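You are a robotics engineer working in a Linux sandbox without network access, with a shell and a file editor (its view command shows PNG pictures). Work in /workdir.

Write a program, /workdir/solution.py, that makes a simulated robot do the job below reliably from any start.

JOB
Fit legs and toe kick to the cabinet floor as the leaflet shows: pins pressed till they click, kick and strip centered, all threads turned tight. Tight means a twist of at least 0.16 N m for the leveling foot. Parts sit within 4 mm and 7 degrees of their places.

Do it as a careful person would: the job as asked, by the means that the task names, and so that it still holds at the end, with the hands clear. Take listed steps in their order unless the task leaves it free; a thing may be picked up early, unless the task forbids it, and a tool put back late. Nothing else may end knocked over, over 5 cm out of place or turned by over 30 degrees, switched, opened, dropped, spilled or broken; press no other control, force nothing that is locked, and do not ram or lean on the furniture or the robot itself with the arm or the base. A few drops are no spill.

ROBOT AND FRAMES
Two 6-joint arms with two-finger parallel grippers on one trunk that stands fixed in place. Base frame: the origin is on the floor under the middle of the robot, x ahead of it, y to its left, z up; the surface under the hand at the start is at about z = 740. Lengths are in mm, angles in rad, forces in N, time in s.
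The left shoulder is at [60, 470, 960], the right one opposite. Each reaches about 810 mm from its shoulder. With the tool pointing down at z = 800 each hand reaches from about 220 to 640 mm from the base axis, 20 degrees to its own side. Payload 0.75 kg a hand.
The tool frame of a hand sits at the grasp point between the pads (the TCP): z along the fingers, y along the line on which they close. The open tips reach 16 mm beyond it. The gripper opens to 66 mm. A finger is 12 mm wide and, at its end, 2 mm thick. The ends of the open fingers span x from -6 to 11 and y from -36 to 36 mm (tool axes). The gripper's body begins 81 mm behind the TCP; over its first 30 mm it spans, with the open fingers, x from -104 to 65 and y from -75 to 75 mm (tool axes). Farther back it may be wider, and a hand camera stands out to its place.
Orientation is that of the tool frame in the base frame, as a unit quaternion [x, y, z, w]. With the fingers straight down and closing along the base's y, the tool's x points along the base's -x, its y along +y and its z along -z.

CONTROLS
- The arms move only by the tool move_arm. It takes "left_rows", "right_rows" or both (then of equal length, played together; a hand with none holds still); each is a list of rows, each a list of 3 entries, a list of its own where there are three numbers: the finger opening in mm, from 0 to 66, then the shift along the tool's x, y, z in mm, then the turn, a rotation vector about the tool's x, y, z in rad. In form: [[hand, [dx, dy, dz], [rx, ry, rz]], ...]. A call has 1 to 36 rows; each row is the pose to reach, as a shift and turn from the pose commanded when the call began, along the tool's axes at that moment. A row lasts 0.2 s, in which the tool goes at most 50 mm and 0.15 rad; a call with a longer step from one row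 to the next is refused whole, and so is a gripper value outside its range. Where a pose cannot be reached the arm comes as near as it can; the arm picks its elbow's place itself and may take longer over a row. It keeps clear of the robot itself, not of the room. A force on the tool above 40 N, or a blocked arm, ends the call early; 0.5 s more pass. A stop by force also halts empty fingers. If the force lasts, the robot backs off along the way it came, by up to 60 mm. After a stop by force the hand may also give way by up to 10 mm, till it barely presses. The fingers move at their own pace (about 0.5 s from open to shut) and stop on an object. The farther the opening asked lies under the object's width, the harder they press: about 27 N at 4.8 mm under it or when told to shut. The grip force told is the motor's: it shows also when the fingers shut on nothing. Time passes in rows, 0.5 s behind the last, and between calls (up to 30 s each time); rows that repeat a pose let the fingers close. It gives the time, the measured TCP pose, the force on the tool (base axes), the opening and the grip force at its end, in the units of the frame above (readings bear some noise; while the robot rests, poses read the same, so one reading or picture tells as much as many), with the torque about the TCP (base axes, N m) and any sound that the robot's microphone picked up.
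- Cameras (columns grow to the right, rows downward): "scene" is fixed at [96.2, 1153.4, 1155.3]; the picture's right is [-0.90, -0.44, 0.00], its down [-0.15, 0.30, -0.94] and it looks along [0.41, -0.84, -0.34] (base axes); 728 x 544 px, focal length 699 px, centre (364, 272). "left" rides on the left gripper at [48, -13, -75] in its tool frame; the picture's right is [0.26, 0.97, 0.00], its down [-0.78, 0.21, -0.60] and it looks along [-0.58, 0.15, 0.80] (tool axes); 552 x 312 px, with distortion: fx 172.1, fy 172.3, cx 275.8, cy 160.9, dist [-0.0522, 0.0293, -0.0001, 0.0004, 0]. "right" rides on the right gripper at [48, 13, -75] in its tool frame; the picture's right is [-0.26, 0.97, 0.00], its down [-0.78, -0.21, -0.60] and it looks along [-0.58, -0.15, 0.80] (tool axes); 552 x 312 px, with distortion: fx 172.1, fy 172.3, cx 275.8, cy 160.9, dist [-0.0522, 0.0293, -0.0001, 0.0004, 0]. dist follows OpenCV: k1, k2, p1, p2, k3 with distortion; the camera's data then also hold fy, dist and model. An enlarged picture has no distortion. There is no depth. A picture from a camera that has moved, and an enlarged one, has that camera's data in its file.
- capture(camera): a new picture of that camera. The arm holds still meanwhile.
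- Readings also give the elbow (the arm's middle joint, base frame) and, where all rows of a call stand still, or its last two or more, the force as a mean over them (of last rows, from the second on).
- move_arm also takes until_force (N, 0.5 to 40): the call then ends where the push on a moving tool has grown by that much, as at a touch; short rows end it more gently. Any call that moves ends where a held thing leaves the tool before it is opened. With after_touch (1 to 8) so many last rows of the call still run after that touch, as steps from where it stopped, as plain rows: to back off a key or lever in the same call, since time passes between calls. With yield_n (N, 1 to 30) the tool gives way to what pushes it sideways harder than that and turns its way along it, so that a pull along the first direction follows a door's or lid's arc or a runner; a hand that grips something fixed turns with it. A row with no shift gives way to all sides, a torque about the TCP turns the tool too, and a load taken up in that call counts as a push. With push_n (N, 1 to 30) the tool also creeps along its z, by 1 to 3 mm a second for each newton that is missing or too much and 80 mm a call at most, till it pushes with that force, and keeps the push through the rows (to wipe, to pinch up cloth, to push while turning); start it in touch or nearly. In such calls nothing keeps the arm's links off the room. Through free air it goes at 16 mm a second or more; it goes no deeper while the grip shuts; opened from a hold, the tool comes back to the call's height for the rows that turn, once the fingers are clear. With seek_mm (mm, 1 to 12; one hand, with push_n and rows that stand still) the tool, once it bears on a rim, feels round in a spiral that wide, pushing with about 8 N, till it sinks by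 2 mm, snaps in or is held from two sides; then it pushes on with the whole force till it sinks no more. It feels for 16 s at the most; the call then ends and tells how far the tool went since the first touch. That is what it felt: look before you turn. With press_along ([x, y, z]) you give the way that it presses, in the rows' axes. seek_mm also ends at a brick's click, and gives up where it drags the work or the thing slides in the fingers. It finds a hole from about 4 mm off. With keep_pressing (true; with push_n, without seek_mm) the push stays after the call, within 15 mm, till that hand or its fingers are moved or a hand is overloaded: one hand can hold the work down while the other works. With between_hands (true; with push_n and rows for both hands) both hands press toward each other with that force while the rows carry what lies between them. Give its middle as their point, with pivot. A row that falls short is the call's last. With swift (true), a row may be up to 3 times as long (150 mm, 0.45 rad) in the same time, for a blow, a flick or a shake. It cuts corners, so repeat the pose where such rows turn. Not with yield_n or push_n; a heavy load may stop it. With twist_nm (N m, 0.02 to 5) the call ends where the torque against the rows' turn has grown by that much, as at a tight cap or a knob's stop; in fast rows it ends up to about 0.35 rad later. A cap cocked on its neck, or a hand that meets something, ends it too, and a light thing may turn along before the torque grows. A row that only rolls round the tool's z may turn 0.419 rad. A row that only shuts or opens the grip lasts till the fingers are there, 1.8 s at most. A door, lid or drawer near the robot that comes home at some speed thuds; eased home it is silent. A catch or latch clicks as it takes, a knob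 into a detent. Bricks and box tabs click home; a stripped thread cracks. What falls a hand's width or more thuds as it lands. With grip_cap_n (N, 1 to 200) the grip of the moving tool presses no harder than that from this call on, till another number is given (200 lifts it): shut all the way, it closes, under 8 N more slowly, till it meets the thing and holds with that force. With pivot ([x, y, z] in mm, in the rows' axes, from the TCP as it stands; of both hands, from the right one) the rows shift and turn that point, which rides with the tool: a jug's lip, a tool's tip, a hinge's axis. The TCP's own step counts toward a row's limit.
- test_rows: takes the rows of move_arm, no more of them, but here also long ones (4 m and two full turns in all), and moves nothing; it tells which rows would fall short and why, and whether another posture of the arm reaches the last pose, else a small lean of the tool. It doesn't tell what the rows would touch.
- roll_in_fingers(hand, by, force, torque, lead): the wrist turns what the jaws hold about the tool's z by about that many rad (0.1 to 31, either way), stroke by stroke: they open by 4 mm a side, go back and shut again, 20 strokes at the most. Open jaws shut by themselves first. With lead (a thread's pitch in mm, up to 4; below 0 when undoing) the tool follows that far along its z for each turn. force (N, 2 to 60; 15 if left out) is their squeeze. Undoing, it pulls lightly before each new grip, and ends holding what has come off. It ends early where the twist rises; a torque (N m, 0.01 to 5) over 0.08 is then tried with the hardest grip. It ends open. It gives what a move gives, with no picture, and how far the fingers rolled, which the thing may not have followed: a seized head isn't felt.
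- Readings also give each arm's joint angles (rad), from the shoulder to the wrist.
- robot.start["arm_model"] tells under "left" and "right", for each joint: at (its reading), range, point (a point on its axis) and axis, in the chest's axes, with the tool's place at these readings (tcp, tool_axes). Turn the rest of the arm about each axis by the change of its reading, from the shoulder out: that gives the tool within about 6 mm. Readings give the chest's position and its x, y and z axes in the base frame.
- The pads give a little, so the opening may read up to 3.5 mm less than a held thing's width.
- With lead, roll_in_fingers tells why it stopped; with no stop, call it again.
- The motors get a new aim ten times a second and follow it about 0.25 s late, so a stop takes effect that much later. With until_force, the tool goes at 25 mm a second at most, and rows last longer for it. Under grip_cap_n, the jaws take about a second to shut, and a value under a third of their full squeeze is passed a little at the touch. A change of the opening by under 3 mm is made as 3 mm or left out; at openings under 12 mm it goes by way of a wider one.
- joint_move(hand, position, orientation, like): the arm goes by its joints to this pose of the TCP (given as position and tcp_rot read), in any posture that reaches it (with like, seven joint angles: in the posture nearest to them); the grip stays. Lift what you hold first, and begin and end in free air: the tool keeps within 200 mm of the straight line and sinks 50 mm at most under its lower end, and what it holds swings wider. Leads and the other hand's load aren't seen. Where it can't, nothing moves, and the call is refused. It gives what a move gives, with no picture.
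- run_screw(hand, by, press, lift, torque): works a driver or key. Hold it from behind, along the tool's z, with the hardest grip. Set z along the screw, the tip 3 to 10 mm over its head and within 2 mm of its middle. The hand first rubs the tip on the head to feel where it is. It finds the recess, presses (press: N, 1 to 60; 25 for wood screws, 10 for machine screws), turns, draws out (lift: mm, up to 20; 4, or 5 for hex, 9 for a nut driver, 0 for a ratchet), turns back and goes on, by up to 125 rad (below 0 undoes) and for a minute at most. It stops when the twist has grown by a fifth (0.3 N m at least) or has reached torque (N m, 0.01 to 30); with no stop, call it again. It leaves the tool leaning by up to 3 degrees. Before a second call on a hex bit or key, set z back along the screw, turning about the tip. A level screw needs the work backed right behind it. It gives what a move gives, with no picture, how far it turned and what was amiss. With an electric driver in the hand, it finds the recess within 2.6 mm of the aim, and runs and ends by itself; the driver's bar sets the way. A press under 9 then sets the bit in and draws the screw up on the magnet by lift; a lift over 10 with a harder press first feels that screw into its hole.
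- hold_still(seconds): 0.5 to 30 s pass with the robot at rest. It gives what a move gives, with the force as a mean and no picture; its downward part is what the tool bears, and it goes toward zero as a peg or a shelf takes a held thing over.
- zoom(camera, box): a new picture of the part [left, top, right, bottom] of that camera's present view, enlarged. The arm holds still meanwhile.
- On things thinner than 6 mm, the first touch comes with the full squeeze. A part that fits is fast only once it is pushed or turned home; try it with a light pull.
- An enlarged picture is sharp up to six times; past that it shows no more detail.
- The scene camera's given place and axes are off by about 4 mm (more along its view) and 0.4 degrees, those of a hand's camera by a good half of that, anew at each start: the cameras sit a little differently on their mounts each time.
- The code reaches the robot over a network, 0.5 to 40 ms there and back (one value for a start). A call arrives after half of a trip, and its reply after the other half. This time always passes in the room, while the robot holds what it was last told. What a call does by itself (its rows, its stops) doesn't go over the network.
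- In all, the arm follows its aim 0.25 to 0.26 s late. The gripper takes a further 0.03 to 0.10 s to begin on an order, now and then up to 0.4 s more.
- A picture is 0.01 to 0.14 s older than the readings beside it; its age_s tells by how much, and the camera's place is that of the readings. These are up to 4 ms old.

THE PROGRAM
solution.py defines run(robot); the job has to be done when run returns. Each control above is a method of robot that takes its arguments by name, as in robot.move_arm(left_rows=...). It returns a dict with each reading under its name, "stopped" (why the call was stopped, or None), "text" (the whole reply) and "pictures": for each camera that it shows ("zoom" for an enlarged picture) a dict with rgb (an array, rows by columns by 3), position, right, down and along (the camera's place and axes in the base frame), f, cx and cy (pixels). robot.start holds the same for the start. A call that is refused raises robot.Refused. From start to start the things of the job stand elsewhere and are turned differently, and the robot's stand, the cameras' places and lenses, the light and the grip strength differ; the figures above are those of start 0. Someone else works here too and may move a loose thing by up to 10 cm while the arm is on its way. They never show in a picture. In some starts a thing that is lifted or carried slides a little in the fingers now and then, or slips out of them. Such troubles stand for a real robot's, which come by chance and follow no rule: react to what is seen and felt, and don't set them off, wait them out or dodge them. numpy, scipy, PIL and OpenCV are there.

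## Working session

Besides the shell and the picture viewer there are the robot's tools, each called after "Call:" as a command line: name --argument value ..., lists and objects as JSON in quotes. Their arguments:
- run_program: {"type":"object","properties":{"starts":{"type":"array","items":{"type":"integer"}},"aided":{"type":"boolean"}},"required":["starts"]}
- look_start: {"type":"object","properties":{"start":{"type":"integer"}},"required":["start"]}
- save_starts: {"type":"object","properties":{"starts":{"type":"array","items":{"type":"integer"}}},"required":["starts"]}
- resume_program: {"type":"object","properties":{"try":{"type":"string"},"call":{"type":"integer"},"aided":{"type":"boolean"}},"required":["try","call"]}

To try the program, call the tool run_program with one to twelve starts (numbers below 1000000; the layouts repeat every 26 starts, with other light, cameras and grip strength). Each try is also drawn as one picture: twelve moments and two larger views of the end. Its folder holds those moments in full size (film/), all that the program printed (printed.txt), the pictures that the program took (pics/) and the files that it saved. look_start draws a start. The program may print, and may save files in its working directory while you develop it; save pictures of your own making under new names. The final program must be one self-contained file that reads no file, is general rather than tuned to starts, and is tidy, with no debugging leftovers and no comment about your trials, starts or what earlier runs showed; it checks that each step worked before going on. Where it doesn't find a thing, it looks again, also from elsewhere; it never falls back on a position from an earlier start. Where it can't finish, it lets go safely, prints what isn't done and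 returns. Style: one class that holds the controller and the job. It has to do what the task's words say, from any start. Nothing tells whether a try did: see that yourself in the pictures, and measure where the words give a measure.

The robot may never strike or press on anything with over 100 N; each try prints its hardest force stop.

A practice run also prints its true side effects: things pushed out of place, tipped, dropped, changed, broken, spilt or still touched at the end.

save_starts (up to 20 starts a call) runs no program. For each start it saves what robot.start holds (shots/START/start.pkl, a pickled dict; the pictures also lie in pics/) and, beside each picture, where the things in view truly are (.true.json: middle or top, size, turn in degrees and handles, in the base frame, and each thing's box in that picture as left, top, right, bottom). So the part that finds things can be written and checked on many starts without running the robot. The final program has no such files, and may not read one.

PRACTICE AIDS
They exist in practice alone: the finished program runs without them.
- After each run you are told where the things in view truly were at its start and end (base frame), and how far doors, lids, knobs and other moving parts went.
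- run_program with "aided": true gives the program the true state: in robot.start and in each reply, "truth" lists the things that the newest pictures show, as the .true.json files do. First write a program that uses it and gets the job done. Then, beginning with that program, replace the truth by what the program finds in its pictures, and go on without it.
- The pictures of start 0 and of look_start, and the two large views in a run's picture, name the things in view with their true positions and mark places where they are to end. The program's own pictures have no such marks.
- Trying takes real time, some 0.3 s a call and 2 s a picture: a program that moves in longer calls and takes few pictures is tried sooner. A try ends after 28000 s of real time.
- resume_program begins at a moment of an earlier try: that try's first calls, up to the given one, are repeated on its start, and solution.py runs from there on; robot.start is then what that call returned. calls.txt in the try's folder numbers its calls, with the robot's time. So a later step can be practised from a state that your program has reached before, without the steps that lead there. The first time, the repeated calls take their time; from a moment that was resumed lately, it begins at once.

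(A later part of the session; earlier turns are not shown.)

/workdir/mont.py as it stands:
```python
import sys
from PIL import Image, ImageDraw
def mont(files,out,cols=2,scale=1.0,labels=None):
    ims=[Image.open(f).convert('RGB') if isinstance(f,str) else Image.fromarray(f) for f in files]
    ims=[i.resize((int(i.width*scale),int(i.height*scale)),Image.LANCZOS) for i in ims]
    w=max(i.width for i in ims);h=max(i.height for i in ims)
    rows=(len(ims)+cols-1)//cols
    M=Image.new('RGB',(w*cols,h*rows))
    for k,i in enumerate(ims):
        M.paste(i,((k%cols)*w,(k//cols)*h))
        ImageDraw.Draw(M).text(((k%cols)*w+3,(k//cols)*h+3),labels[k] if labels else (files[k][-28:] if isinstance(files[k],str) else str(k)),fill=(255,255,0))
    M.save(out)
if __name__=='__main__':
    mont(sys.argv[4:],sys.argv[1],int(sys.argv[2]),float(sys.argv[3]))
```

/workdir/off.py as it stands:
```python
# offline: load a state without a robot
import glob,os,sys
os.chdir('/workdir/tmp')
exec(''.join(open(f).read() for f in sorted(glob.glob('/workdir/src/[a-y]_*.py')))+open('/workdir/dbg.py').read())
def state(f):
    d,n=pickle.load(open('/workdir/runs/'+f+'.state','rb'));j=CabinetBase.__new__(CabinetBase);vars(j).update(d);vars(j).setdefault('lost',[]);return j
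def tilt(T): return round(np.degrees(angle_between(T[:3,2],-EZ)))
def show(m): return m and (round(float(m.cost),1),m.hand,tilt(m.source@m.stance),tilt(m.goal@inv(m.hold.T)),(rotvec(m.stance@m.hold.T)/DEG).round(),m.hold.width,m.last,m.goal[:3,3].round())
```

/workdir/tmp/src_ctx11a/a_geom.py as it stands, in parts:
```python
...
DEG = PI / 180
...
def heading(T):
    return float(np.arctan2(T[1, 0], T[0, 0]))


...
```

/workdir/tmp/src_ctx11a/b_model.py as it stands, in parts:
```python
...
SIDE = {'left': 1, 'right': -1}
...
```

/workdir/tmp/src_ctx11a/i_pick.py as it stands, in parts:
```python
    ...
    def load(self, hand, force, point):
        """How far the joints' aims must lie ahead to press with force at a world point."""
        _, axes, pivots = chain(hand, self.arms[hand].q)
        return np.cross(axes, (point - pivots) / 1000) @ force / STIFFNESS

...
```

View /workdir/runs/043_start25/film.png

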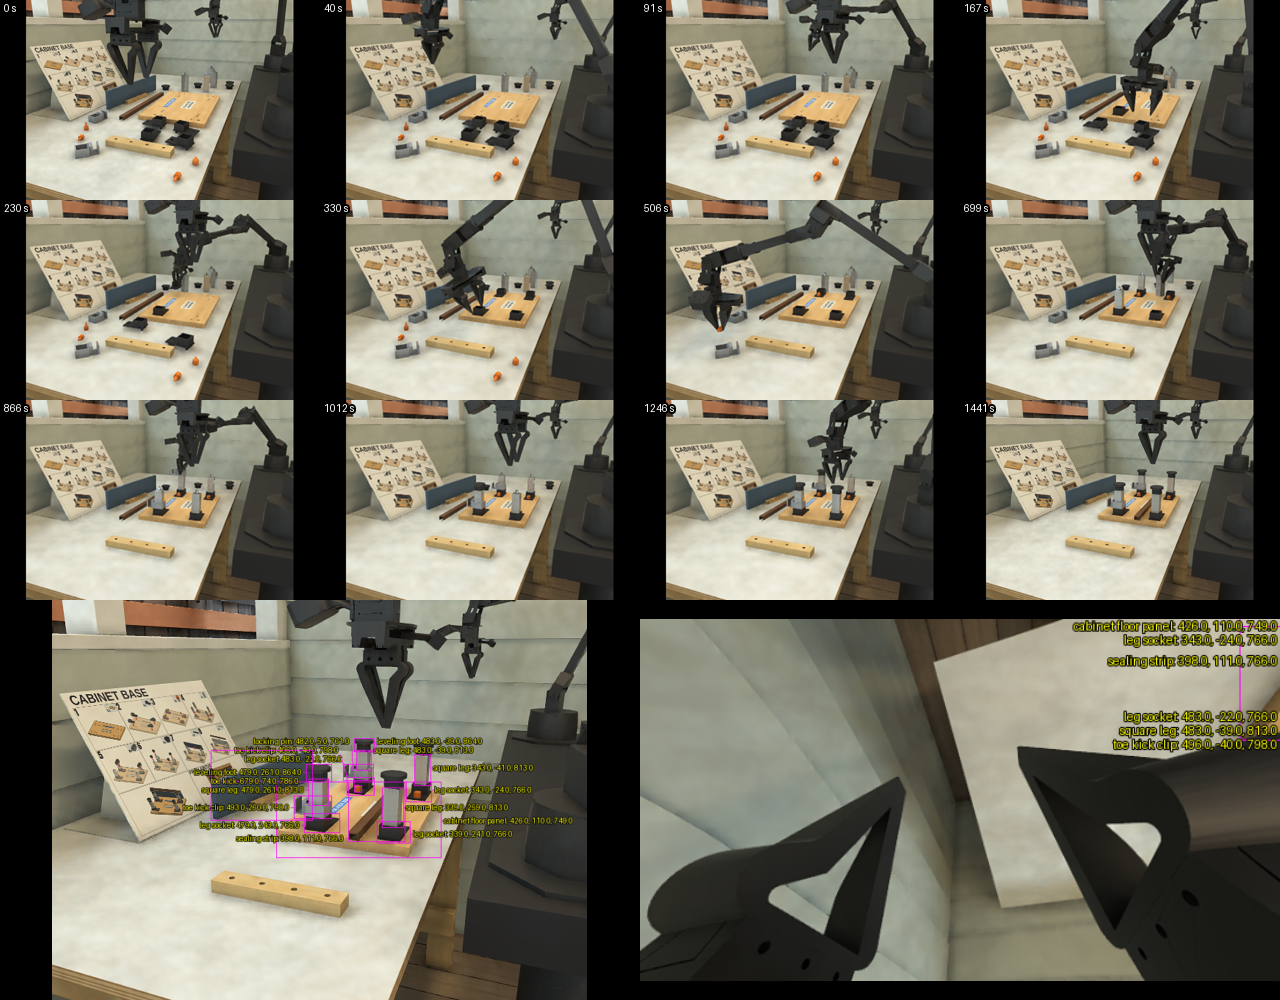

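```bash
cd /workdir; tail -40 runs/043_start25/log.txt | cut -c1-220; cat t31.py; cat t24.py | head -60
```

```text
[5730 #911] DOUBT kick [686.3  68.1 780.3]
[5730 #911] TROUBLE RuntimeError('no hand can bring a kick to its place') make_room:2219
[5730 #911] RECOVER [('left', 0.0, False), ('right', 62.3, False)]
[5741 #915] STATE sweep0915
[5745 #915] rediscover kick [686.3  67.7 781. ]
[5746 #915] MAKE ROOM kick
[5746 #915] DOUBT kick [686.3  67.7 781. ]
[5746 #915] TROUBLE RuntimeError('no hand can bring a kick to its place') make_room:2219
[5746 #915] RECOVER [('left', 0.0, False), ('right', 62.3, False)]
[5758 #919] STATE sweep0919
[5760 #919] rediscover kick [686.6  67.6 780.7]
[5761 #919] MAKE ROOM kick
[5761 #919] DOUBT kick [686.6  67.6 780.7]
[5761 #919] TROUBLE RuntimeError('no hand can bring a kick to its place') make_room:2219
[5761 #919] RECOVER [('left', 0.0, False), ('right', 62.3, False)]
[5770 #923] STATE sweep0923
[5773 #923] rediscover kick [686.4  67.7 780.6]
[5773 #923] MAKE ROOM kick
[5773 #923] DOUBT kick [686.4  67.7 780.6]
[5773 #923] TROUBLE RuntimeError('no hand can bring a kick to its place') make_room:2219
[5773 #923] RECOVER [('left', 0.0, False), ('right', 62.3, False)]
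[5783 #927] STATE sweep0927
[5785 #927] rediscover kick [686.3  68.  780.7]
[5786 #927] MAKE ROOM kick
[5786 #927] DOUBT kick [686.3  68.  780.7]
[5786 #927] TROUBLE RuntimeError('no hand can bring a kick to its place') make_room:2219
[5786 #927] RECOVER [('left', 0.0, False), ('right', 62.3, False)]
[5795 #931] STATE sweep0931
[5797 #931] rediscover kick [686.3  67.8 780.7]
[5797 #931] MAKE ROOM kick
[5797 #931] DOUBT kick [686.3  67.8 780.7]
[5797 #931] TROUBLE RuntimeError('no hand can bring a kick to its place') make_room:2219
[5797 #931] RECOVER [('left', 0.0, False), ('right', 62.3, False)]
[5806 #935] STATE sweep0935
[5808 #935] rediscover kick [686.4  68.2 780.4]
[5809 #935] MAKE ROOM kick
[5809 #935] DOUBT kick [686.4  68.2 780.4]
[5809 #935] TROUBLE RuntimeError('no hand can bring a kick to its place') make_room:2219
[5809 #935] RECOVER [('left', 0.0, False), ('right', 62.3, False)]
[5817 #936] RECOVER [('left', 0.0, False), ('right', 62.3, False)]
exec(open('/workdir/t16.py').read().split("if __name__")[0])
rng=np.random.default_rng(int(sys.argv[1]));n=0;t0=time.time();kind='strip'
while n<int(sys.argv[2]):
    st=rng.choice([13,20,21,22,11,12,43,44]);stage=rng.choice(['foot3','kick0']);j=state('039_start%d/%s'%(st,stage))
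    t=[t for t in j.things if t.kind==kind][0];seat=j.panel.T@FITS[kind].seats[0]
    goal=j.panel.T@LANES['strip'] if stage=='foot3' else seat
    a=rng.random();p=middle_of(t)*(1-a)+a*goal[:3,3]+rng.normal(0,20,3)
    loc=apply(inv(j.panel.T),p);lv=PANEL_TOP if abs(loc[1])<120 else TABLE
    k=rng.integers(4);t.T=resting(kind,DOWNS[kind][k],p,heading(j.panel.T)+rng.normal(0,.05),lv)
    if min(distance(SHAPES[o.kind],apply(inv(o.T)@t.T,part_points(kind))).min() for o in j.things if o is not t and (o.kind!='panel' or lv==TABLE))<1: continue
    n+=1;goals=twins(kind,seat@hooked(kind,1,1,12))
    r=chain_(j,t,goals,35)
    print(st,stage,'down',k,'y %.0f'%loc[1],'x',round(p[0]),r,flush=True)
print(time.time()-t0)
exec(open('/workdir/t16.py').read().split("if __name__")[0])
rng=np.random.default_rng(int(sys.argv[1]));prev={'socket':'socket1','pin':'pin1','leg':'leg0','clip':'leg3','foot':'foot0'}
for kind in sys.argv[3:]:
    t0=time.time();bad=[];n=0;lens=[]
    while n<int(sys.argv[2]):
        run='039_start%d'%rng.choice([13,20,21,22,11,12,43,44]);j=state(run+'/'+prev[kind])
        loose=[t for t in j.things if t.kind==kind and not t.fitted];t=loose[rng.integers(len(loose))]
        slot=4-len(loose) if kind!='clip' else 0
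        goal=j.panel.T@FITS[kind].seats[slot]
        a=rng.random();p=middle_of(t)*(1-a)+a*goal[:3,3]+rng.normal(0,35,3)
        lv=PANEL_TOP if distance(SHAPES['panel'],apply(inv(j.panel.T),[[*p[:2],750]]))[0]<-5 else TABLE
        k=rng.integers(len(DOWNS[kind]));t.T=resting(kind,DOWNS[kind][k],p,rng.random()*6.3,lv)
        if p[0]<215 or min(distance(SHAPES[o.kind],apply(inv(o.T)@t.T,part_points(kind))).min() for o in j.things if o is not t and (o.kind!='panel' or lv==TABLE))<1: continue
        n+=1;r=chain_(j,t,twins(kind,goal),FITS[kind].entry+30);lens.append(len(r))
        if r[-1] in(None,'LOOP'):
            near=sorted((round(distance(SHAPES[o.kind],apply(inv(o.T)@t.T,part_points(kind))).min()),o.kind) for o in j.things if o is not t and (o.kind!='panel' or lv==TABLE))[:2]
            bad.append(f'{run[9:]} down{k} {p[:2].round()} lv{lv:.0f} {r} {near}')
    print(kind,'fail',len(bad),'of',n,'carries',np.bincount(lens),'t',round(time.time()-t0));print('   '+'\n   '.join(bad),flush=True)
```

```bash
cd /workdir; python3 - <<'E'
import json,glob
for s in range(26):
    fs=glob.glob(f'shots/{s}/**/*scene*.true.json',recursive=True)
    if not fs: print(s,'none');continue
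    d=json.load(open(fs[0]))
    if s==0: print(json.dumps(d)[:1500])
    things=d if isinstance(d,list) else d.get('things',d)
    out=[]
    for t in things:
        n=t.get('name','')
        if any(w in n for w in ('kick','strip','panel','floor')): out.append((n[:14],[round(v) for v in (t.get('middle') or t.get('top'))],t.get('turn')))
    print(s,out)
E
```

```text
{"time_s": 0.0, "things": [{"name": "cabinet floor panel", "centre": [410.0, 203.0, 749.0], "size": [380.0, 250.0, 18.0], "yaw": -94.0, "tilt": 0, "foot_top_z": [740.0, 758.0], "box": [318, 249, 571, 373]}, {"name": "leg socket", "centre": [308.0, 474.0, 757.0], "size": [77.0, 42.0, 35.0], "yaw": 5.0, "tilt": 0, "foot_top_z": [740.0, 775.0], "box": [424, 369, 499, 415]}, {"name": "square leg", "centre": [484.0, -93.0, 791.0], "size": [28.0, 28.0, 102.0], "yaw": -161.0, "tilt": 0, "foot_top_z": [740.0, 842.0], "box": [463, 195, 480, 249]}, {"name": "leg socket", "centre": [422.0, 544.0, 757.0], "size": [77.0, 42.0, 35.0], "yaw": 14.0, "tilt": 0, "foot_top_z": [740.0, 775.0], "box": [306, 373, 382, 419]}, {"name": "square leg", "centre": [633.0, -152.0, 791.0], "size": [28.0, 28.0, 102.0], "yaw": 103.0, "tilt": 0, "foot_top_z": [740.0, 842.0], "box": [403, 181, 419, 231]}, {"name": "leg socket", "centre": [519.0, 468.0, 757.0], "size": [77.0, 42.0, 35.0], "yaw": 13.0, "tilt": 0, "foot_top_z": [740.0, 775.0], "box": [271, 332, 338, 371]}, {"name": "square leg", "centre": [473.0, -192.0, 791.0], "size": [28.0, 28.0, 102.0], "yaw": -84.0, "tilt": 0, "foot_top_z": [740.0, 842.0], "box": [482, 185, 501, 236]}, {"name": "leg socket", "centre": [630.0, 665.0, 757.0], "size": [77.0, 42.0, 35.0], "yaw": 98.0, "tilt": 0, "foot_top_z": [740.0, 775.0], "box": [87, 372, 162, 431]}, {"name": "square leg", "centre": [590.0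, -90.0, 791.0], "size": [28.0, 28.0, 102.0], "yaw": -6.0, "tilt": 0, "Traceback (most recent call last):
  File "<stdin>", line 11, in <module>
TypeError: 'NoneType' object is not iterable
```

```bash
cd /workdir; python3 - <<'E'
import json,glob
for s in range(26):
    fs=glob.glob(f'shots/{s}/**/*scene*.true.json',recursive=True)
    if not fs: print(s,'none');continue
    d=json.load(open(fs[0]))
    out=[]
    for t in d['things']:
        n=t.get('name','')
        if any(w in n for w in ('toe kick','strip','panel','stand','holder','leaflet')) and 'clip' not in n: out.append((n[-7:],[round(v) for v in t['centre'][:2]],t['yaw']))
    print(s,out)
E
cat t16.py | head -40; cat > t34.py <<'E'
exec(open('/workdir/t16.py').read().split("if __name__")[0])
j=state('043_start25/foot3')
for t in j.things:
    if t.kind in('kick','stand','strip','panel','leaflet'): print(t.kind,t.T[:3,3].round(1),round(heading(t.T)/DEG,1))
for h in SIDE: print(h,(j.arms[h].error[:6]/DEG).round(1))
E
python3 t34.py
```

```text
0 [('r panel', [410, 203], -94.0), ('oe kick', [649, 125], -84.0), ('g strip', [577, 203], -90.0)]
1 [('r panel', [422, 205], -88.0), ('oe kick', [641, 180], -96.0), ('g strip', [578, 200], -90.0)]
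2 [('r panel', [415, 100], -90.0), ('oe kick', [631, 123], -89.0), ('g strip', [578, 85], -91.0)]
3 [('r panel', [408, 102], -94.0), ('oe kick', [660, 89], -91.0), ('g strip', [607, 170], -90.0)]
4 [('r panel', [403, 222], -91.0), ('oe kick', [630, 223], -94.0), ('g strip', [572, 230], -92.0)]
5 [('r panel', [391, 88], -92.0), ('oe kick', [635, 99], -90.0), ('g strip', [550, 65], -90.0)]
6 [('r panel', [413, 179], -94.0), ('oe kick', [643, 192], -89.0), ('g strip', [581, 256], 89.0)]
7 [('r panel', [374, 137], -91.0), ('oe kick', [578, 154], -91.0), ('g strip', [528, 150], -90.0)]
8 [('r panel', [345, 148], -89.0), ('oe kick', [580, 141], -87.0), ('g strip', [513, 169], -92.0)]
9 [('r panel', [403, 156], -89.0), ('oe kick', [659, 150], -97.0), ('g strip', [571, 181], -87.0)]
10 [('r panel', [397, 163], -90.0), ('oe kick', [611, 174], -97.0), ('g strip', [685, 197], 88.0)]
11 [('r panel', [407, 183], -92.0), ('oe kick', [659, 194], -88.0), ('g strip', [604, 141], 90.0)]
12 [('r panel', [352, 53], -93.0), ('oe kick', [596, 46], -93.0), ('g strip', [519, 153], -90.0)]
13 [('r panel', [338, 35], -90.0), ('oe kick', [590, 42], -90.0), ('g strip', [503, 49], -93.0)]
14 [('r panel', [419, 79], -87.0), ('oe kick', [686, 69], -81.0), ('g strip', [586, 116], -87.0)]
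15 [('r panel', [405, 209], -93.0), ('oe kick', [647, 125], -92.0), ('g strip', [579, 187], -91.0)]
16 [('r panel', [399, 140], -88.0), ('oe kick', [637, 58], -96.0), ('g strip', [577, 174], -89.0)]
17 [('r panel', [411, 80], -93.0), ('oe kick', [675, 125], -80.0), ('g strip', [585, 102], -89.0)]
18 [('r panel', [415, 100], -90.0), ('oe kick', [643, 73], -90.0), ('g strip', [582, 118], -90.0)]
19 [('r panel', [397, 141], -93.0), ('oe kick', [644, 112], -90.0), ('g strip', [707, 193], 92.0)]
20 [('r panel', [413, 187], -88.0), ('oe kick', [682, 200], -87.0), ('g strip', [589, 115], -85.0)]
21 [('r panel', [385, 209], -91.0), ('oe kick', [675, 212], -84.0), ('g strip', [599, 210], -93.0)]
22 [('r panel', [420, 166], -89.0), ('oe kick', [655, 104], -88.0), ('g strip', [593, 151], -91.0)]
23 none
24 none
25 none
exec(open('/workdir/off.py').read())
import time
def chain_(j,t,goals,rise):
    out=[];T0=t.T
    for k in range(5):
        m=j.plan(t,goals,rise,False)
        if not m or m.cost>(11 if t.kind=='pin' else 3): m=j.plan(t,goals,rise)
        if not m: out.append(None);break
        out.append('%.0f%s:%d/%d'%(m.cost,m.hand[0],tilt(m.source@m.stance),tilt(m.goal@inv(m.hold.T))))
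        if m.last: break
        t.T=m.goal
    else: out.append('LOOP')
    t.T=T0;return out
if __name__=='__main__':
  j=state('035_start15/leg0');t0=time.time()
  for kind in ('foot','clip','socket','leg','pin'):
    t=Record(kind=kind,T=None,fitted=False);j.things.append(t)
    for down in DOWNS[kind][1:]:
        res=[]
        for p,lv in (((400,430),TABLE),((570,250),TABLE),((370,180),PANEL_TOP),((370,110),PANEL_TOP)):
            for yaw in (0,2.2):
                t.T=resting(kind,down,np.array(p),yaw,lv)
                if any(overlap(t,o) for o in j.things if o is not t and o.kind!='panel'): continue
                r=chain_(j,t,twins(kind,j.panel.T@FITS[kind].seats[1]),FITS[kind].entry+30);res.append(' '.join(map(str,r)))
        print(kind,down,round(time.time()-t0),' | '.join(res),flush=True)
    j.things.pop()
panel [431.9 107.4 758. ] -89.6
kick [687.7  70.3 746. ] 80.5
stand [687.7  70.3 740. ] 80.5
leaflet [765.3  95.  740. ] -6.5
strip [600.4 138.7 740. ] 87.0
left [ 0.6  0.2  0.2 -0.2 -2.7  0.4]
right [-0.5  0.2  0.2  1.  -0.9  1.7]
```

```bash
cd /workdir; cat src/g_look.py
```

```text
    # ------------------------------------------------------------ looking

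    def snap(self, hand, box):
        """An enlarged picture of a part of the hand camera's view."""
        arm = self.arms[hand]
        view = make_view(self.robot.zoom(camera=hand, box=[float(b) for b in box])['pictures']['zoom'])
        arm.read = view.given @ inv(arm.given_mount)
        arm.q = inverse(hand, arm.read)
        view.hand, view.q, view.width = hand, arm.q, int(round(arm.width))
        self.locate(view)
        return view

    def locate(self, view):
        """Give a view its camera pose, as far as the arm's errors are known by now."""
        view.tool = self.pose_at(view.hand, view.q)
        view.T = view.tool @ self.arms[view.hand].mount
        view.screens = [(fingers(view.width, 1.5), view.tool)]
        view.white = self.arms[view.hand].white

    def look(self, hand, points, margin=10.):
        """A picture enlarged around world points, with a margin in mm."""
        return self.snap(hand, box_around(self.arms[hand].lens, self.tool(hand) @ self.arms[hand].mount, points, margin))

    def look_across(self, points, margin=10.):
        """A picture of the fixed camera, enlarged around world points."""
        box = box_around(self.scene, self.scene.T, points, margin)
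        view = make_view(self.robot.zoom(camera='scene', box=box)['pictures']['zoom'])
        view.T = self.scene.T @ inv(self.scene.given) @ view.given
        view.screens = [(part, self.tool(hand)) for hand, arm in self.arms.items() for part in (fingers(int(arm.width), 1.5), BODY)]
        return view

    def align_scene(self):
        """Correct the fixed camera's pose by where it sees the panel."""
        view = self.look_across(apply(self.panel.T, part_points('panel')), 25)
        others = screens_of(t for t in self.things if t is not self.panel)
        shifts = square(24, 24, 3) @ view.T[:3, :3].T
        start = best_votes('panel', [self.panel.T], [view], shifts, 3, others)[0][1]
        found = fit(SHAPES['panel'], self.panel.T, spread(10, .6), [view], others, 6, start)
        if found.score > .35:
            self.scene.T = self.panel.T @ inv(found.T) @ self.scene.T

    def viewpoint(self, hand, aim, reach, R):
        """The tool pose with axes R from which aim shows just above the finger tips, reach away."""
        sight = R @ unit([-.2, .08 * SIDE[hand], 1])
        return frame(aim - sight * reach - R @ self.arms[hand].mount[:3, 3], R)

    def overlook(self, hand, aim, reach=330., yaw=0., tilt=0., roll=0.):
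        """Go to look down on a point, leaning more where the arm is short, and take a wide picture."""
        away = np.asarray(aim) - shoulder(hand)
        outward = np.cross(unit(away * [1, 1, 0]), EZ)
        for lean in np.array([0, 8, 16, 24, 32, 40, -10, -20]) * DEG:
            goal = self.viewpoint(hand, aim, reach, turn(outward * lean) @ pointing(yaw, tilt, roll))
            if self.joints_for(hand, goal) is not None and self.clearance(apply(goal, self.bulk(hand))) > 25:
                self.travel(hand, goal)
                size = self.arms[hand].lens.size
                return self.snap(hand, size[[0, 1, 0, 1]] * [.24, 0, .76, .52])
        return None

    # ------------------------------------------------------------ calibration

    def measure_fingers(self, hand):
        """Fix the camera's place on the hand by where it sees the finger tips."""
        arm = self.arms[hand]
        view = self.look(hand, apply(self.tool(hand), [[0, -36, 8], [0, 36, 8]]), 14)
        view.T, view.screens = arm.given_mount, []
        model, prior = finger_tips(arm.width), spread(2.5, .2, lever=FINGER_TIP)
        tips = max((fit(model, frame(), prior, [view], blur=9, start=frame([x, y, 0]))
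                    for x in (-2.5, 0, 2.5) for y in (-2.5, 0, 2.5)), key=lambda found: found.score)
        if tips.score > .6:
            arm.mount = arm.finger_mount = moved(arm.given_mount, FINGER_TIP - apply(tips.T, FINGER_TIP))
        return tips.score > .6

    def panel_guesses(self, view):
        """Poses of the panel that would explain a blue label in the view."""
        r, g, b = np.moveaxis(smoothed(view) + 1, 2, 0)
        blue = cv2.morphologyEx(((b > 1.15 * r) & (b > .95 * g)).astype(np.uint8), cv2.MORPH_CLOSE, np.ones((3, 3)))
        for contour in cv2.findContours(blue, cv2.RETR_EXTERNAL, cv2.CHAIN_APPROX_NONE)[0]:
            middle, size, angle = cv2.minAreaRect(on_plane(view, contour[:, 0], PANEL_TOP)[:, :2].astype(np.float32))
            if 95 < max(size) < 175 and 10 < min(size) < 34:
                for half in (0, PI):
                    R = turn(EZ * (angle * DEG + half + (size[0] < size[1]) * PI / 2))
                    yield frame([*middle, PANEL_TOP], R) @ frame([0, -62, 0])

    def sight_panel(self, view):
        """Find the panel in a view however wrong the arm reads, and learn the arm's errors from it."""
        panel, loose = SHAPES['panel'], spread(40, 8)
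        best = fit(panel, self.panel.T, loose, [view], blur=12) if self.panel else Record(score=0)
        for guess in self.panel_guesses(view):
            for tilt in np.array([(0, 0), (4, 0), (-4, 0), (0, 4), (0, -4), (5, 5), (-5, 5), (5, -5), (-5, -5)]) * DEG:
                if best.score < .62:
                    start = nudged(guess @ frame([0, 62, 0]), np.r_[0, 0, 0, tilt, 0]) @ frame([0, -62, 0])
                    best = max(best, fit(panel, start, loose, [view], blur=14), key=lambda found: found.score)
        if best.score < .55 or best.seen < 120:
            return False
        if self.panel is None:
            self.panel = Record(kind='panel', T=upright(best.T, PANEL_TOP), fitted=True)
            self.things.append(self.panel)
        noise = best.cov + spread(.5, .07, lever=view.T[:3, 3] - best.T[:3, 3])
        self.sightings.append((view.hand, view.q, inv(view.T) @ best.T, np.linalg.cholesky(np.linalg.inv(noise)).T))
        self.solve_errors()
        return True

    def solve_errors(self):
        """The joint errors, camera turns and panel pose that best explain all sightings of the panel."""
        scale = np.r_[np.r_[2, 2, 2, 4, 4, 4, np.full(6, .5), np.full(6, .25), np.full(3, .25)] * DEG, .15, .15, .3]
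        tips, panel = frame(FINGER_TIP), self.panel.T

        def unpack(x):
            for arm, part in zip(self.arms.values(), x[3:].reshape(2, -1) * scale):
                arm.error = part[:18]
                arm.mount = tips @ frame(part[21:], turn(part[18:21])) @ inv(tips) @ arm.finger_mount
            self.panel.T = nudged(panel, np.r_[x[:2], 0, 0, 0, x[2] * DEG])

        def misfit(x):
            unpack(x)
            return np.concatenate([x[3:]] + [
                weight @ gap(self.pose_at(hand, q) @ self.arms[hand].mount @ seen, self.panel.T)
                for hand, q, seen, weight in self.sightings])

        unpack(least_squares(misfit, np.zeros(3 + 2 * len(scale)), loss='soft_l1', f_scale=2., max_nfev=15).x)

    def calibrate(self, hand):
        """Look at the panel from several postures; returns the views."""
        side, views, good = SIDE[hand], [], 0
        for aim in ((430, 130), (380, 60), (380, 220), (480, 130), (330, 130), (430, -40), (430, 320)):
            if self.panel is None:
                views.append(self.overlook(hand, [*aim, TABLE], 350, -.6 * side))
                if views[-1] and not self.sight_panel(views[-1]):
                    self.sight_panel(self.snap(hand, [0, 0, *self.arms[hand].lens.size]))
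        if self.panel is None:
            raise Trouble('the panel was not found')
        for yaw, tilt, roll, reach in ((-50, 0, 0, 330), (5, 10, -22, 300), (-110, 18, 12, 300), (-165, -10, 20, 300),
                                       (-70, -15, 0, 300), (-30, 25, 15, 320), (-90, 5, -15, 330), (-10, 0, 0, 330)):
            if good < 5:
                aim = self.panel.T[:3, 3] + [15, 20 * side, 0]
                views.append(self.overlook(hand, aim, reach, yaw * DEG * side, tilt * DEG, roll * DEG * side))
                good += bool(views[-1]) and self.sight_panel(views[-1])
        if good < 3:
            raise Trouble('the %s hand could not be calibrated' % hand)
        return [view for view in views if view]

    def sweep(self, hand, spots):
        views = [self.overlook(hand, [*spot, TABLE]) for spot in spots]
        return [view for view in views if view]

    def survey(self):
        """Calibrate both arms, take pictures of the whole table and find the things on it."""
        views = []
        self.things = [thing for thing in self.things if thing.kind in ('platform', 'panel')]
        self.park('right')
        for hand, spots in SWEEPS.items():
            for yaw, y in ((0, 420), (-1, 300), (-.5, 150)):
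                self.overlook(hand, [400, y * SIDE[hand], TABLE], yaw=yaw * SIDE[hand])
                if self.measure_fingers(hand):
                    break
            self.set_fingers(hand, 0)
            own = self.calibrate(hand) + self.sweep(hand, spots)
            self.park(hand)
            self.arms[hand].white = table_colour(own, self.panel.T)
            views += own
        for view in views:
            self.locate(view)
        for kind in ('kick', 'strip', 'block'):
            bar = find_bar(kind, views, screens_of(self.things), TABLE + 6 * (kind == 'kick'))
            if bar.score > .45:
                self.things.append(bar)
                if kind == 'kick':
                    self.things.append(Record(kind='stand', T=moved(bar.T, -6 * EZ), fitted=False))
                    self.things.append(find_leaflet(views, bar.T[:3, 3], screens_of(self.things)))
        for kind in ('pin', 'socket', 'foot', 'clip', 'leg'):
            self.things += find_parts(kind, views, self.things)
        self.align_scene()

    def forget(self, thing):
        """Note that a part is no longer where it was."""
        self.things = [other for other in self.things if other is not thing]
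        self.lost.append(thing)
        self.strayed.add(thing.kind)

    def doubt(self, thing):
        """Note that a part could not be taken where it seemed to be."""
        self.vacant.append(Record(kind=thing.kind, T=thing.T))
        self.forget(thing)

    def tried(self, part):
        """Whether a part has twice been sought in vain in that very pose."""
        return sum(other.kind == part.kind and norm(middle_of(other) - middle_of(part)) < 15
                   and other.T[2, :3] @ part.T[2, :3] > .8 for other in self.vacant) > 1

    def loose(self, kind):
        """The parts of a kind that are still to be fitted, after searching for whatever is missing."""
        if not any(thing.kind == kind and not thing.fitted for thing in self.things + self.lost):
            self.lost.append(Record(kind=kind, T=self.panel.T, fitted=False))
        while self.lost:
            self.rediscover(self.lost[0])
            self.lost.pop(0)
        return [thing for thing in self.things if thing.kind == kind and not thing.fitted]

    def rediscover(self, thing):
        """Look for a part around where it last was, then all over the table."""
        kind, place = thing.kind, middle_of(thing)
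        near = 'left' if place[1] > 0 else 'right'
        views, seen, best = [], [], Record(score=0.)
        rounds = [(near, place[:2] + np.array([(55, 0), (-55, 0)])),
                  (near, place[:2] + np.array([(130, 90), (130, -90), (-110, 90), (-110, -90)])),
                  *((hand, [*SWEEPS[hand], (430, 130), (310, 130)]) for hand in sorted(SIDE, key=near.__ne__))]
        for (hand, spots), enough in zip(rounds, (.55, .5, .5, .46)):
            self.free_view(hand)
            views += self.sweep(hand, spots)
            if kind in BARS:
                best = max(best, find_fallen(kind, views, self.things), key=lambda bar: bar.score)
            else:
                usual = [part for part in find_parts(kind, views, self.things) if not self.tried(part)]
                best = max([best, *usual], key=lambda part: part.score)
                if best.score < .6:
                    best = max(best, self.search(kind, views, seen, hand), key=lambda part: part.score)
            if best.score > enough + .1 * (kind in BARS) - .1 * (kind == 'leg'):
                thing.T = best.T
                self.things.append(thing)
                return
        raise Trouble('a %s was not found' % kind)

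    def search(self, kind, views, seen, hand):
        """Look closely at the places where some views hint at a fallen part; seen lists those that were looked at."""
        if not seen:
            self.follow_panel(hand)
        views, found = [novel(view, self.things) for view in views], [Record(score=0., worth=0.)]
        hints = [part for spot in stray_spots(kind, views, self.things, self.panel)[:5]
                 for part in find_strays(kind, spot, views, self.things)[:1]]
        for hint in sorted(hints, key=lambda part: -part.worth):
            place = grounded(middle_of(hint), self.panel)
            if len(found) > 2 or found[-1].score > .6 or any(norm(place - other) < 25 for other in seen):
                continue
            seen.append(place)
            hand, close = 'left' if place[1] > 60 else 'right', []
            self.free_view(hand)
            for yaw, roll in ((-.3, .3), (-.8, -.3)):
                tries = (self.overlook(hand, place, reach, yaw * SIDE[hand], 0, roll) for reach in (210, 270))
                close += [novel(view, self.things) for view in [next(filter(None, tries), None)] if view]
            found += [part for part in find_strays(kind, place, close, self.things) if not self.tried(part)][:1]
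        return max(found, key=lambda part: part.worth)

    def free_view(self, hand):
        """Get the other hand and this one's fingers out of the picture."""
        self.park(OTHER[hand])
        self.arms[hand].opening = 0.

    def follow_panel(self, hand):
        """Find the panel again, and move the parts that are fitted to it along."""
        arm = self.arms[hand]
        for aside, yaw in ((0, -50), (90, 0), (-90, -90)):
            view = self.overlook(hand, self.panel.T[:3, 3] + aside * EY, 350, yaw * DEG * SIDE[hand])
            if view is None:
                continue
            if arm.held:
                view.screens.append((SHAPES[arm.held.thing.kind], self.carried(hand)))
            poses = [self.panel.T @ frame(R=turn(EZ * a * DEG)) for a in range(-24, 25, 3)]
            fits = []
            for T in [self.panel.T, *(T for _, T in best_votes('panel', poses, [view], square(110, 110, 5), 5)[:3])]:
                parts = [(s, T @ inv(self.panel.T) @ P) for s, P in screens_of(self.fitted.values())]
                fits.append(fit(SHAPES['panel'], T, slide(8, 3), [view], parts, 8))
            found = max(fits, key=lambda found: found.score * min(found.seen, 150))
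            if found.score > .5 and found.seen > 80:
                change = upright(found.T, PANEL_TOP) @ inv(self.panel.T)
                for thing in (self.panel, *self.fitted.values()):
                    thing.T = change @ thing.T
                return
        raise Trouble('the panel was not found again')
```

```bash
cd /workdir; for s in 23 29 35 24; do echo == $s; grep -n -i "kick" runs/043_start$s/log.txt | cut -c1-230 | head -14; done; cat pz.py; python3 - <<'E'
import json,glob
d=json.load(open(glob.glob('/workdir/shots/14/**/*scene*.true.json',recursive=True)[0]))
print(sorted({t['name'] for t in d['things']}))
E
```

```text
== 23
1:[ 626 #78] THINGS kick:0.77 leaflet:0.80 strip:0.97 block:0.92 pin:0.83 pin:0.79 pin:0.77 pin:0.76 socket:0.82 socket:0.81 socket:0.79 socket:0.77 foot:0.86 foot:0.85 foot:0.85 foot:0.84 clip:0.78 clip:0.73 leg:0.73 leg:0.68 leg
422:[5605 #875] STEP kick 0
423:[5607 #875] PICK kick [675. 149. 786.] left cost 18.67 last True tilt 28 25 swing [-20.  -0.   0.] w 12.0 to [490. 135. 814.]
424:[5630 #878]   fit kick 0.88 160 [-2.2 -1.9 -0.2 -0.3  0.1 -0.2] sd [ 5 25 13  6  3  1]
426:[5651 #884]   fit kick 0.93 53 [-0.8  0.8  1.2 -1.  -0.5 -0.2] sd [23  2 14  3 14  5]
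427:[5667 #887]   fit kick 0.93 54 [-0.  -0.  -0.1 -0.  -0.1 -0.1] sd [23  2 14  3 14  5]
435:[5799 #901] DONE kick 0 clock 1385.0
436:[5799 #901] STATE kick0
== 29
1:[ 534 #78] THINGS kick:0.74 leaflet:0.85 strip:0.96 block:0.92 pin:0.78 pin:0.78 pin:0.76 pin:0.76 socket:0.81 socket:0.80 socket:0.76 foot:0.85 foot:0.85 foot:0.84 foot:0.79 clip:0.77 clip:0.75 leg:0.67 leg:0.66 leg:0.65 leg:0.
644:[5159 #812] STEP kick 0
645:[5161 #812] PICK kick [657.  90. 786.] left cost 19.45 last True tilt 28 25 swing [-20.  -0.  -0.] w 12.0 to [492.  98. 814.]
646:[5183 #816]   fit kick 0.92 217 [ 0.9  0.8  0.5 -0.4  0.6  0.1] sd [ 2 24 13  5  2  1]
648:[5205 #822]   fit kick 0.93 58 [-0.7  0.8  1.4 -1.  -0.2 -0.2] sd [25  2 15  3 17  5]
649:[5218 #825]   fit kick 0.92 34 [-0.3 -0.   0.1  0.  -0.2 -0. ] sd [28  9 15  7 20  5]
662:[5518 #853] DONE kick 0 clock 1391.9
663:[5518 #853] STATE kick0
== 35
1:[ 621 #78] THINGS kick:0.75 leaflet:0.84 strip:0.98 block:0.94 pin:0.80 pin:0.76 pin:0.74 pin:0.74 socket:0.85 socket:0.79 socket:0.78 socket:0.78 foot:0.86 foot:0.85 foot:0.84 foot:0.84 clip:0.78 clip:0.76 leg:0.66 leg:0.65 leg
408:[5000 #804] STEP kick 0
413:[5061 #817] PICK kick [662. 151. 786.] left cost 15.88 last True tilt 27 25 swing [-18.   0.  -0.] w 12.0 to [489. 159. 814.]
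414:[5075 #821]   fit kick 0.81 159 [-3.2 -0.9 -0.3 -0.3 -0.3 -0.1] sd [ 5 24 14  6  3  1]
416:[5085 #825]   fit kick 0.89 50 [-0.6  1.1  1.6 -1.4 -0.1 -0.2] sd [24  2 15  3 16  5]
417:[5096 #828]   fit kick 0.9 49 [ 0.5 -0.  -0.3 -0.   0.5 -0.1] sd [25  2 14  3 16  5]
430:[5360 #854] DONE kick 0 clock 1311.8
431:[5360 #854] STATE kick0
== 24
1:[ 641 #78] THINGS kick:0.78 leaflet:0.73 strip:0.93 block:0.92 pin:0.77 pin:0.77 pin:0.74 pin:0.69 socket:0.79 socket:0.79 socket:0.76 socket:0.73 foot:0.88 foot:0.84 foot:0.80 foot:0.80 clip:0.76 clip:0.69 leg:0.70 leg:0.64 leg
438:[5396 #877] STEP kick 0
443:[5454 #890] PICK kick [652. 194. 786.] left cost 5.93 last True tilt 26 29 swing [-8.  0. -0.] w 12.0 to [498. 203. 814.]
444:[5465 #893]   fit kick 0.88 132 [-3.5  3.1 -1.7  0.8  0.3 -0.1] sd [ 5 41 11  5  3  1]
446:[5479 #897]   fit kick 0.6 42 [ 2.   0.1  1.3 -0.2  1.9 -0.2] sd [20  2 11  4  7  4]
447:[5493 #900]   fit kick 0.92 45 [-1.4  0.5  0.6 -0.4 -2.2 -0. ] sd [19  3 10  5  4  4]
455:[5708 #914] DONE kick 0 clock 1353.9
456:[5708 #914] STATE kick0
# python3 pz.py RUN call call ... : montage of the zoom pictures taken at (or last before) these calls
import sys,glob,re
from mont import mont
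def pics(run):
    calls=[int(l.split()[0]) for l in open(f'runs/{run}/calls.txt') if re.search(r' (zoom|capture)',l)]
    files=[f for f in sorted(glob.glob(f'runs/{run}/pics/*.png'),key=lambda f:int(f.split('/')[-1].split('_')[0])) if not f.split('/')[-1].startswith('000')]
    return dict(zip(calls,files))
if __name__=='__main__':
    fs=[];ls=[]
    for a in sys.argv[1:]:
        if not a.isdigit(): P=pics(a);run=a;continue
        c=max(k for k in P if k<=int(a));fs.append(P[c]);ls.append(f'{run} #{c}')
    mont(fs,'tmp/m.jpg',3,1.0,ls)
['cabinet floor panel', 'leg socket', 'leveling foot', 'locking pin', 'sealing strip', 'square leg', 'toe kick', 'toe kick clip']
```

```bash
cd /workdir; sed -n 875,890p runs/043_start23/calls.txt | cut -c1-120; python3 pz.py 043_start23 878 884 887 043_start29 816 822 825; ls runs/043_start23/film; sed -n 420,436p runs/043_start23/log.txt | cut -c1-200
```

```text
875 1342.3 s move_arm
876 1349.6 s move_arm
877 1351.3 s move_arm
878 1351.3 s zoom
879 1353.1 s move_arm
880 1355.1 s move_arm
881 1357.0 s move_arm
882 1357.9 s move_arm
883 1359.4 s move_arm
884 1359.5 s zoom
885 1362.3 s move_arm
886 1363.7 s move_arm
887 1363.7 s zoom
888 1365.3 s move_arm
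889 1366.2 s move_arm
890 1367.4 s move_arm
00_0s.png
01_39s.png
02_92s.png
03_167s.png
04_242s.png
05_350s.png
06_536s.png
07_737s.png
08_908s.png
09_1062s.png
10_1310s.png
11_1452s.png
[5605 #875] DONE foot 3 clock 1342.3
[5605 #875] STATE foot3
[5605 #875] STEP kick 0
[5607 #875] PICK kick [675. 149. 786.] left cost 18.67 last True tilt 28 25 swing [-20.  -0.   0.] w 12.0 to [490. 135. 814.]
[5630 #878]   fit kick 0.88 160 [-2.2 -1.9 -0.2 -0.3  0.1 -0.2] sd [ 5 25 13  6  3  1]
[5642 #881] settle [0.5 0.5 2. ] trim [-4. -0.  2.  1. -4. -4.]
[5651 #884]   fit kick 0.93 53 [-0.8  0.8  1.2 -1.  -0.5 -0.2] sd [23  2 14  3 14  5]
[5667 #887]   fit kick 0.93 54 [-0.  -0.  -0.1 -0.  -0.1 -0.1] sd [23  2 14  3 14  5]
[5681 #891] settle [ 0.4 -0.6  1.2] trim [-0.  0. -4.  2.  2. -1.]
[5710 #893]   trace 3 [ 1.   4.1 -4.7  0.7  0.   0.1] twist 0.05 F [-14.1   3.5  -1. ]
[5740 #894]   trace 5 [ 0.7  4.6 -5.8  0.9  0.3 -0. ] twist -0.04 F [ 8.1 -6.4 -3.8]
[5754 #895]   shift [ 0.1  0.9  2.2  0.  -0.3  0.1]
[5765 #896]   sink 0 -0.34 [ 0.6  0.  -0.3 -0.3  0.1 -0. ] [-2.7  2.4 10.2]
[5799 #901]   fit panel 0.98 194 [ 1.5 -2.  -0.   0.   0.  -0. ] sd [1 2 5 3 4 1]
[5799 #901] BAR True [ 0.3  0.9 -1.1 -4.2  0.  -0. ]
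[5799 #901] DONE kick 0 clock 1385.0
[5799 #901] STATE kick0
```

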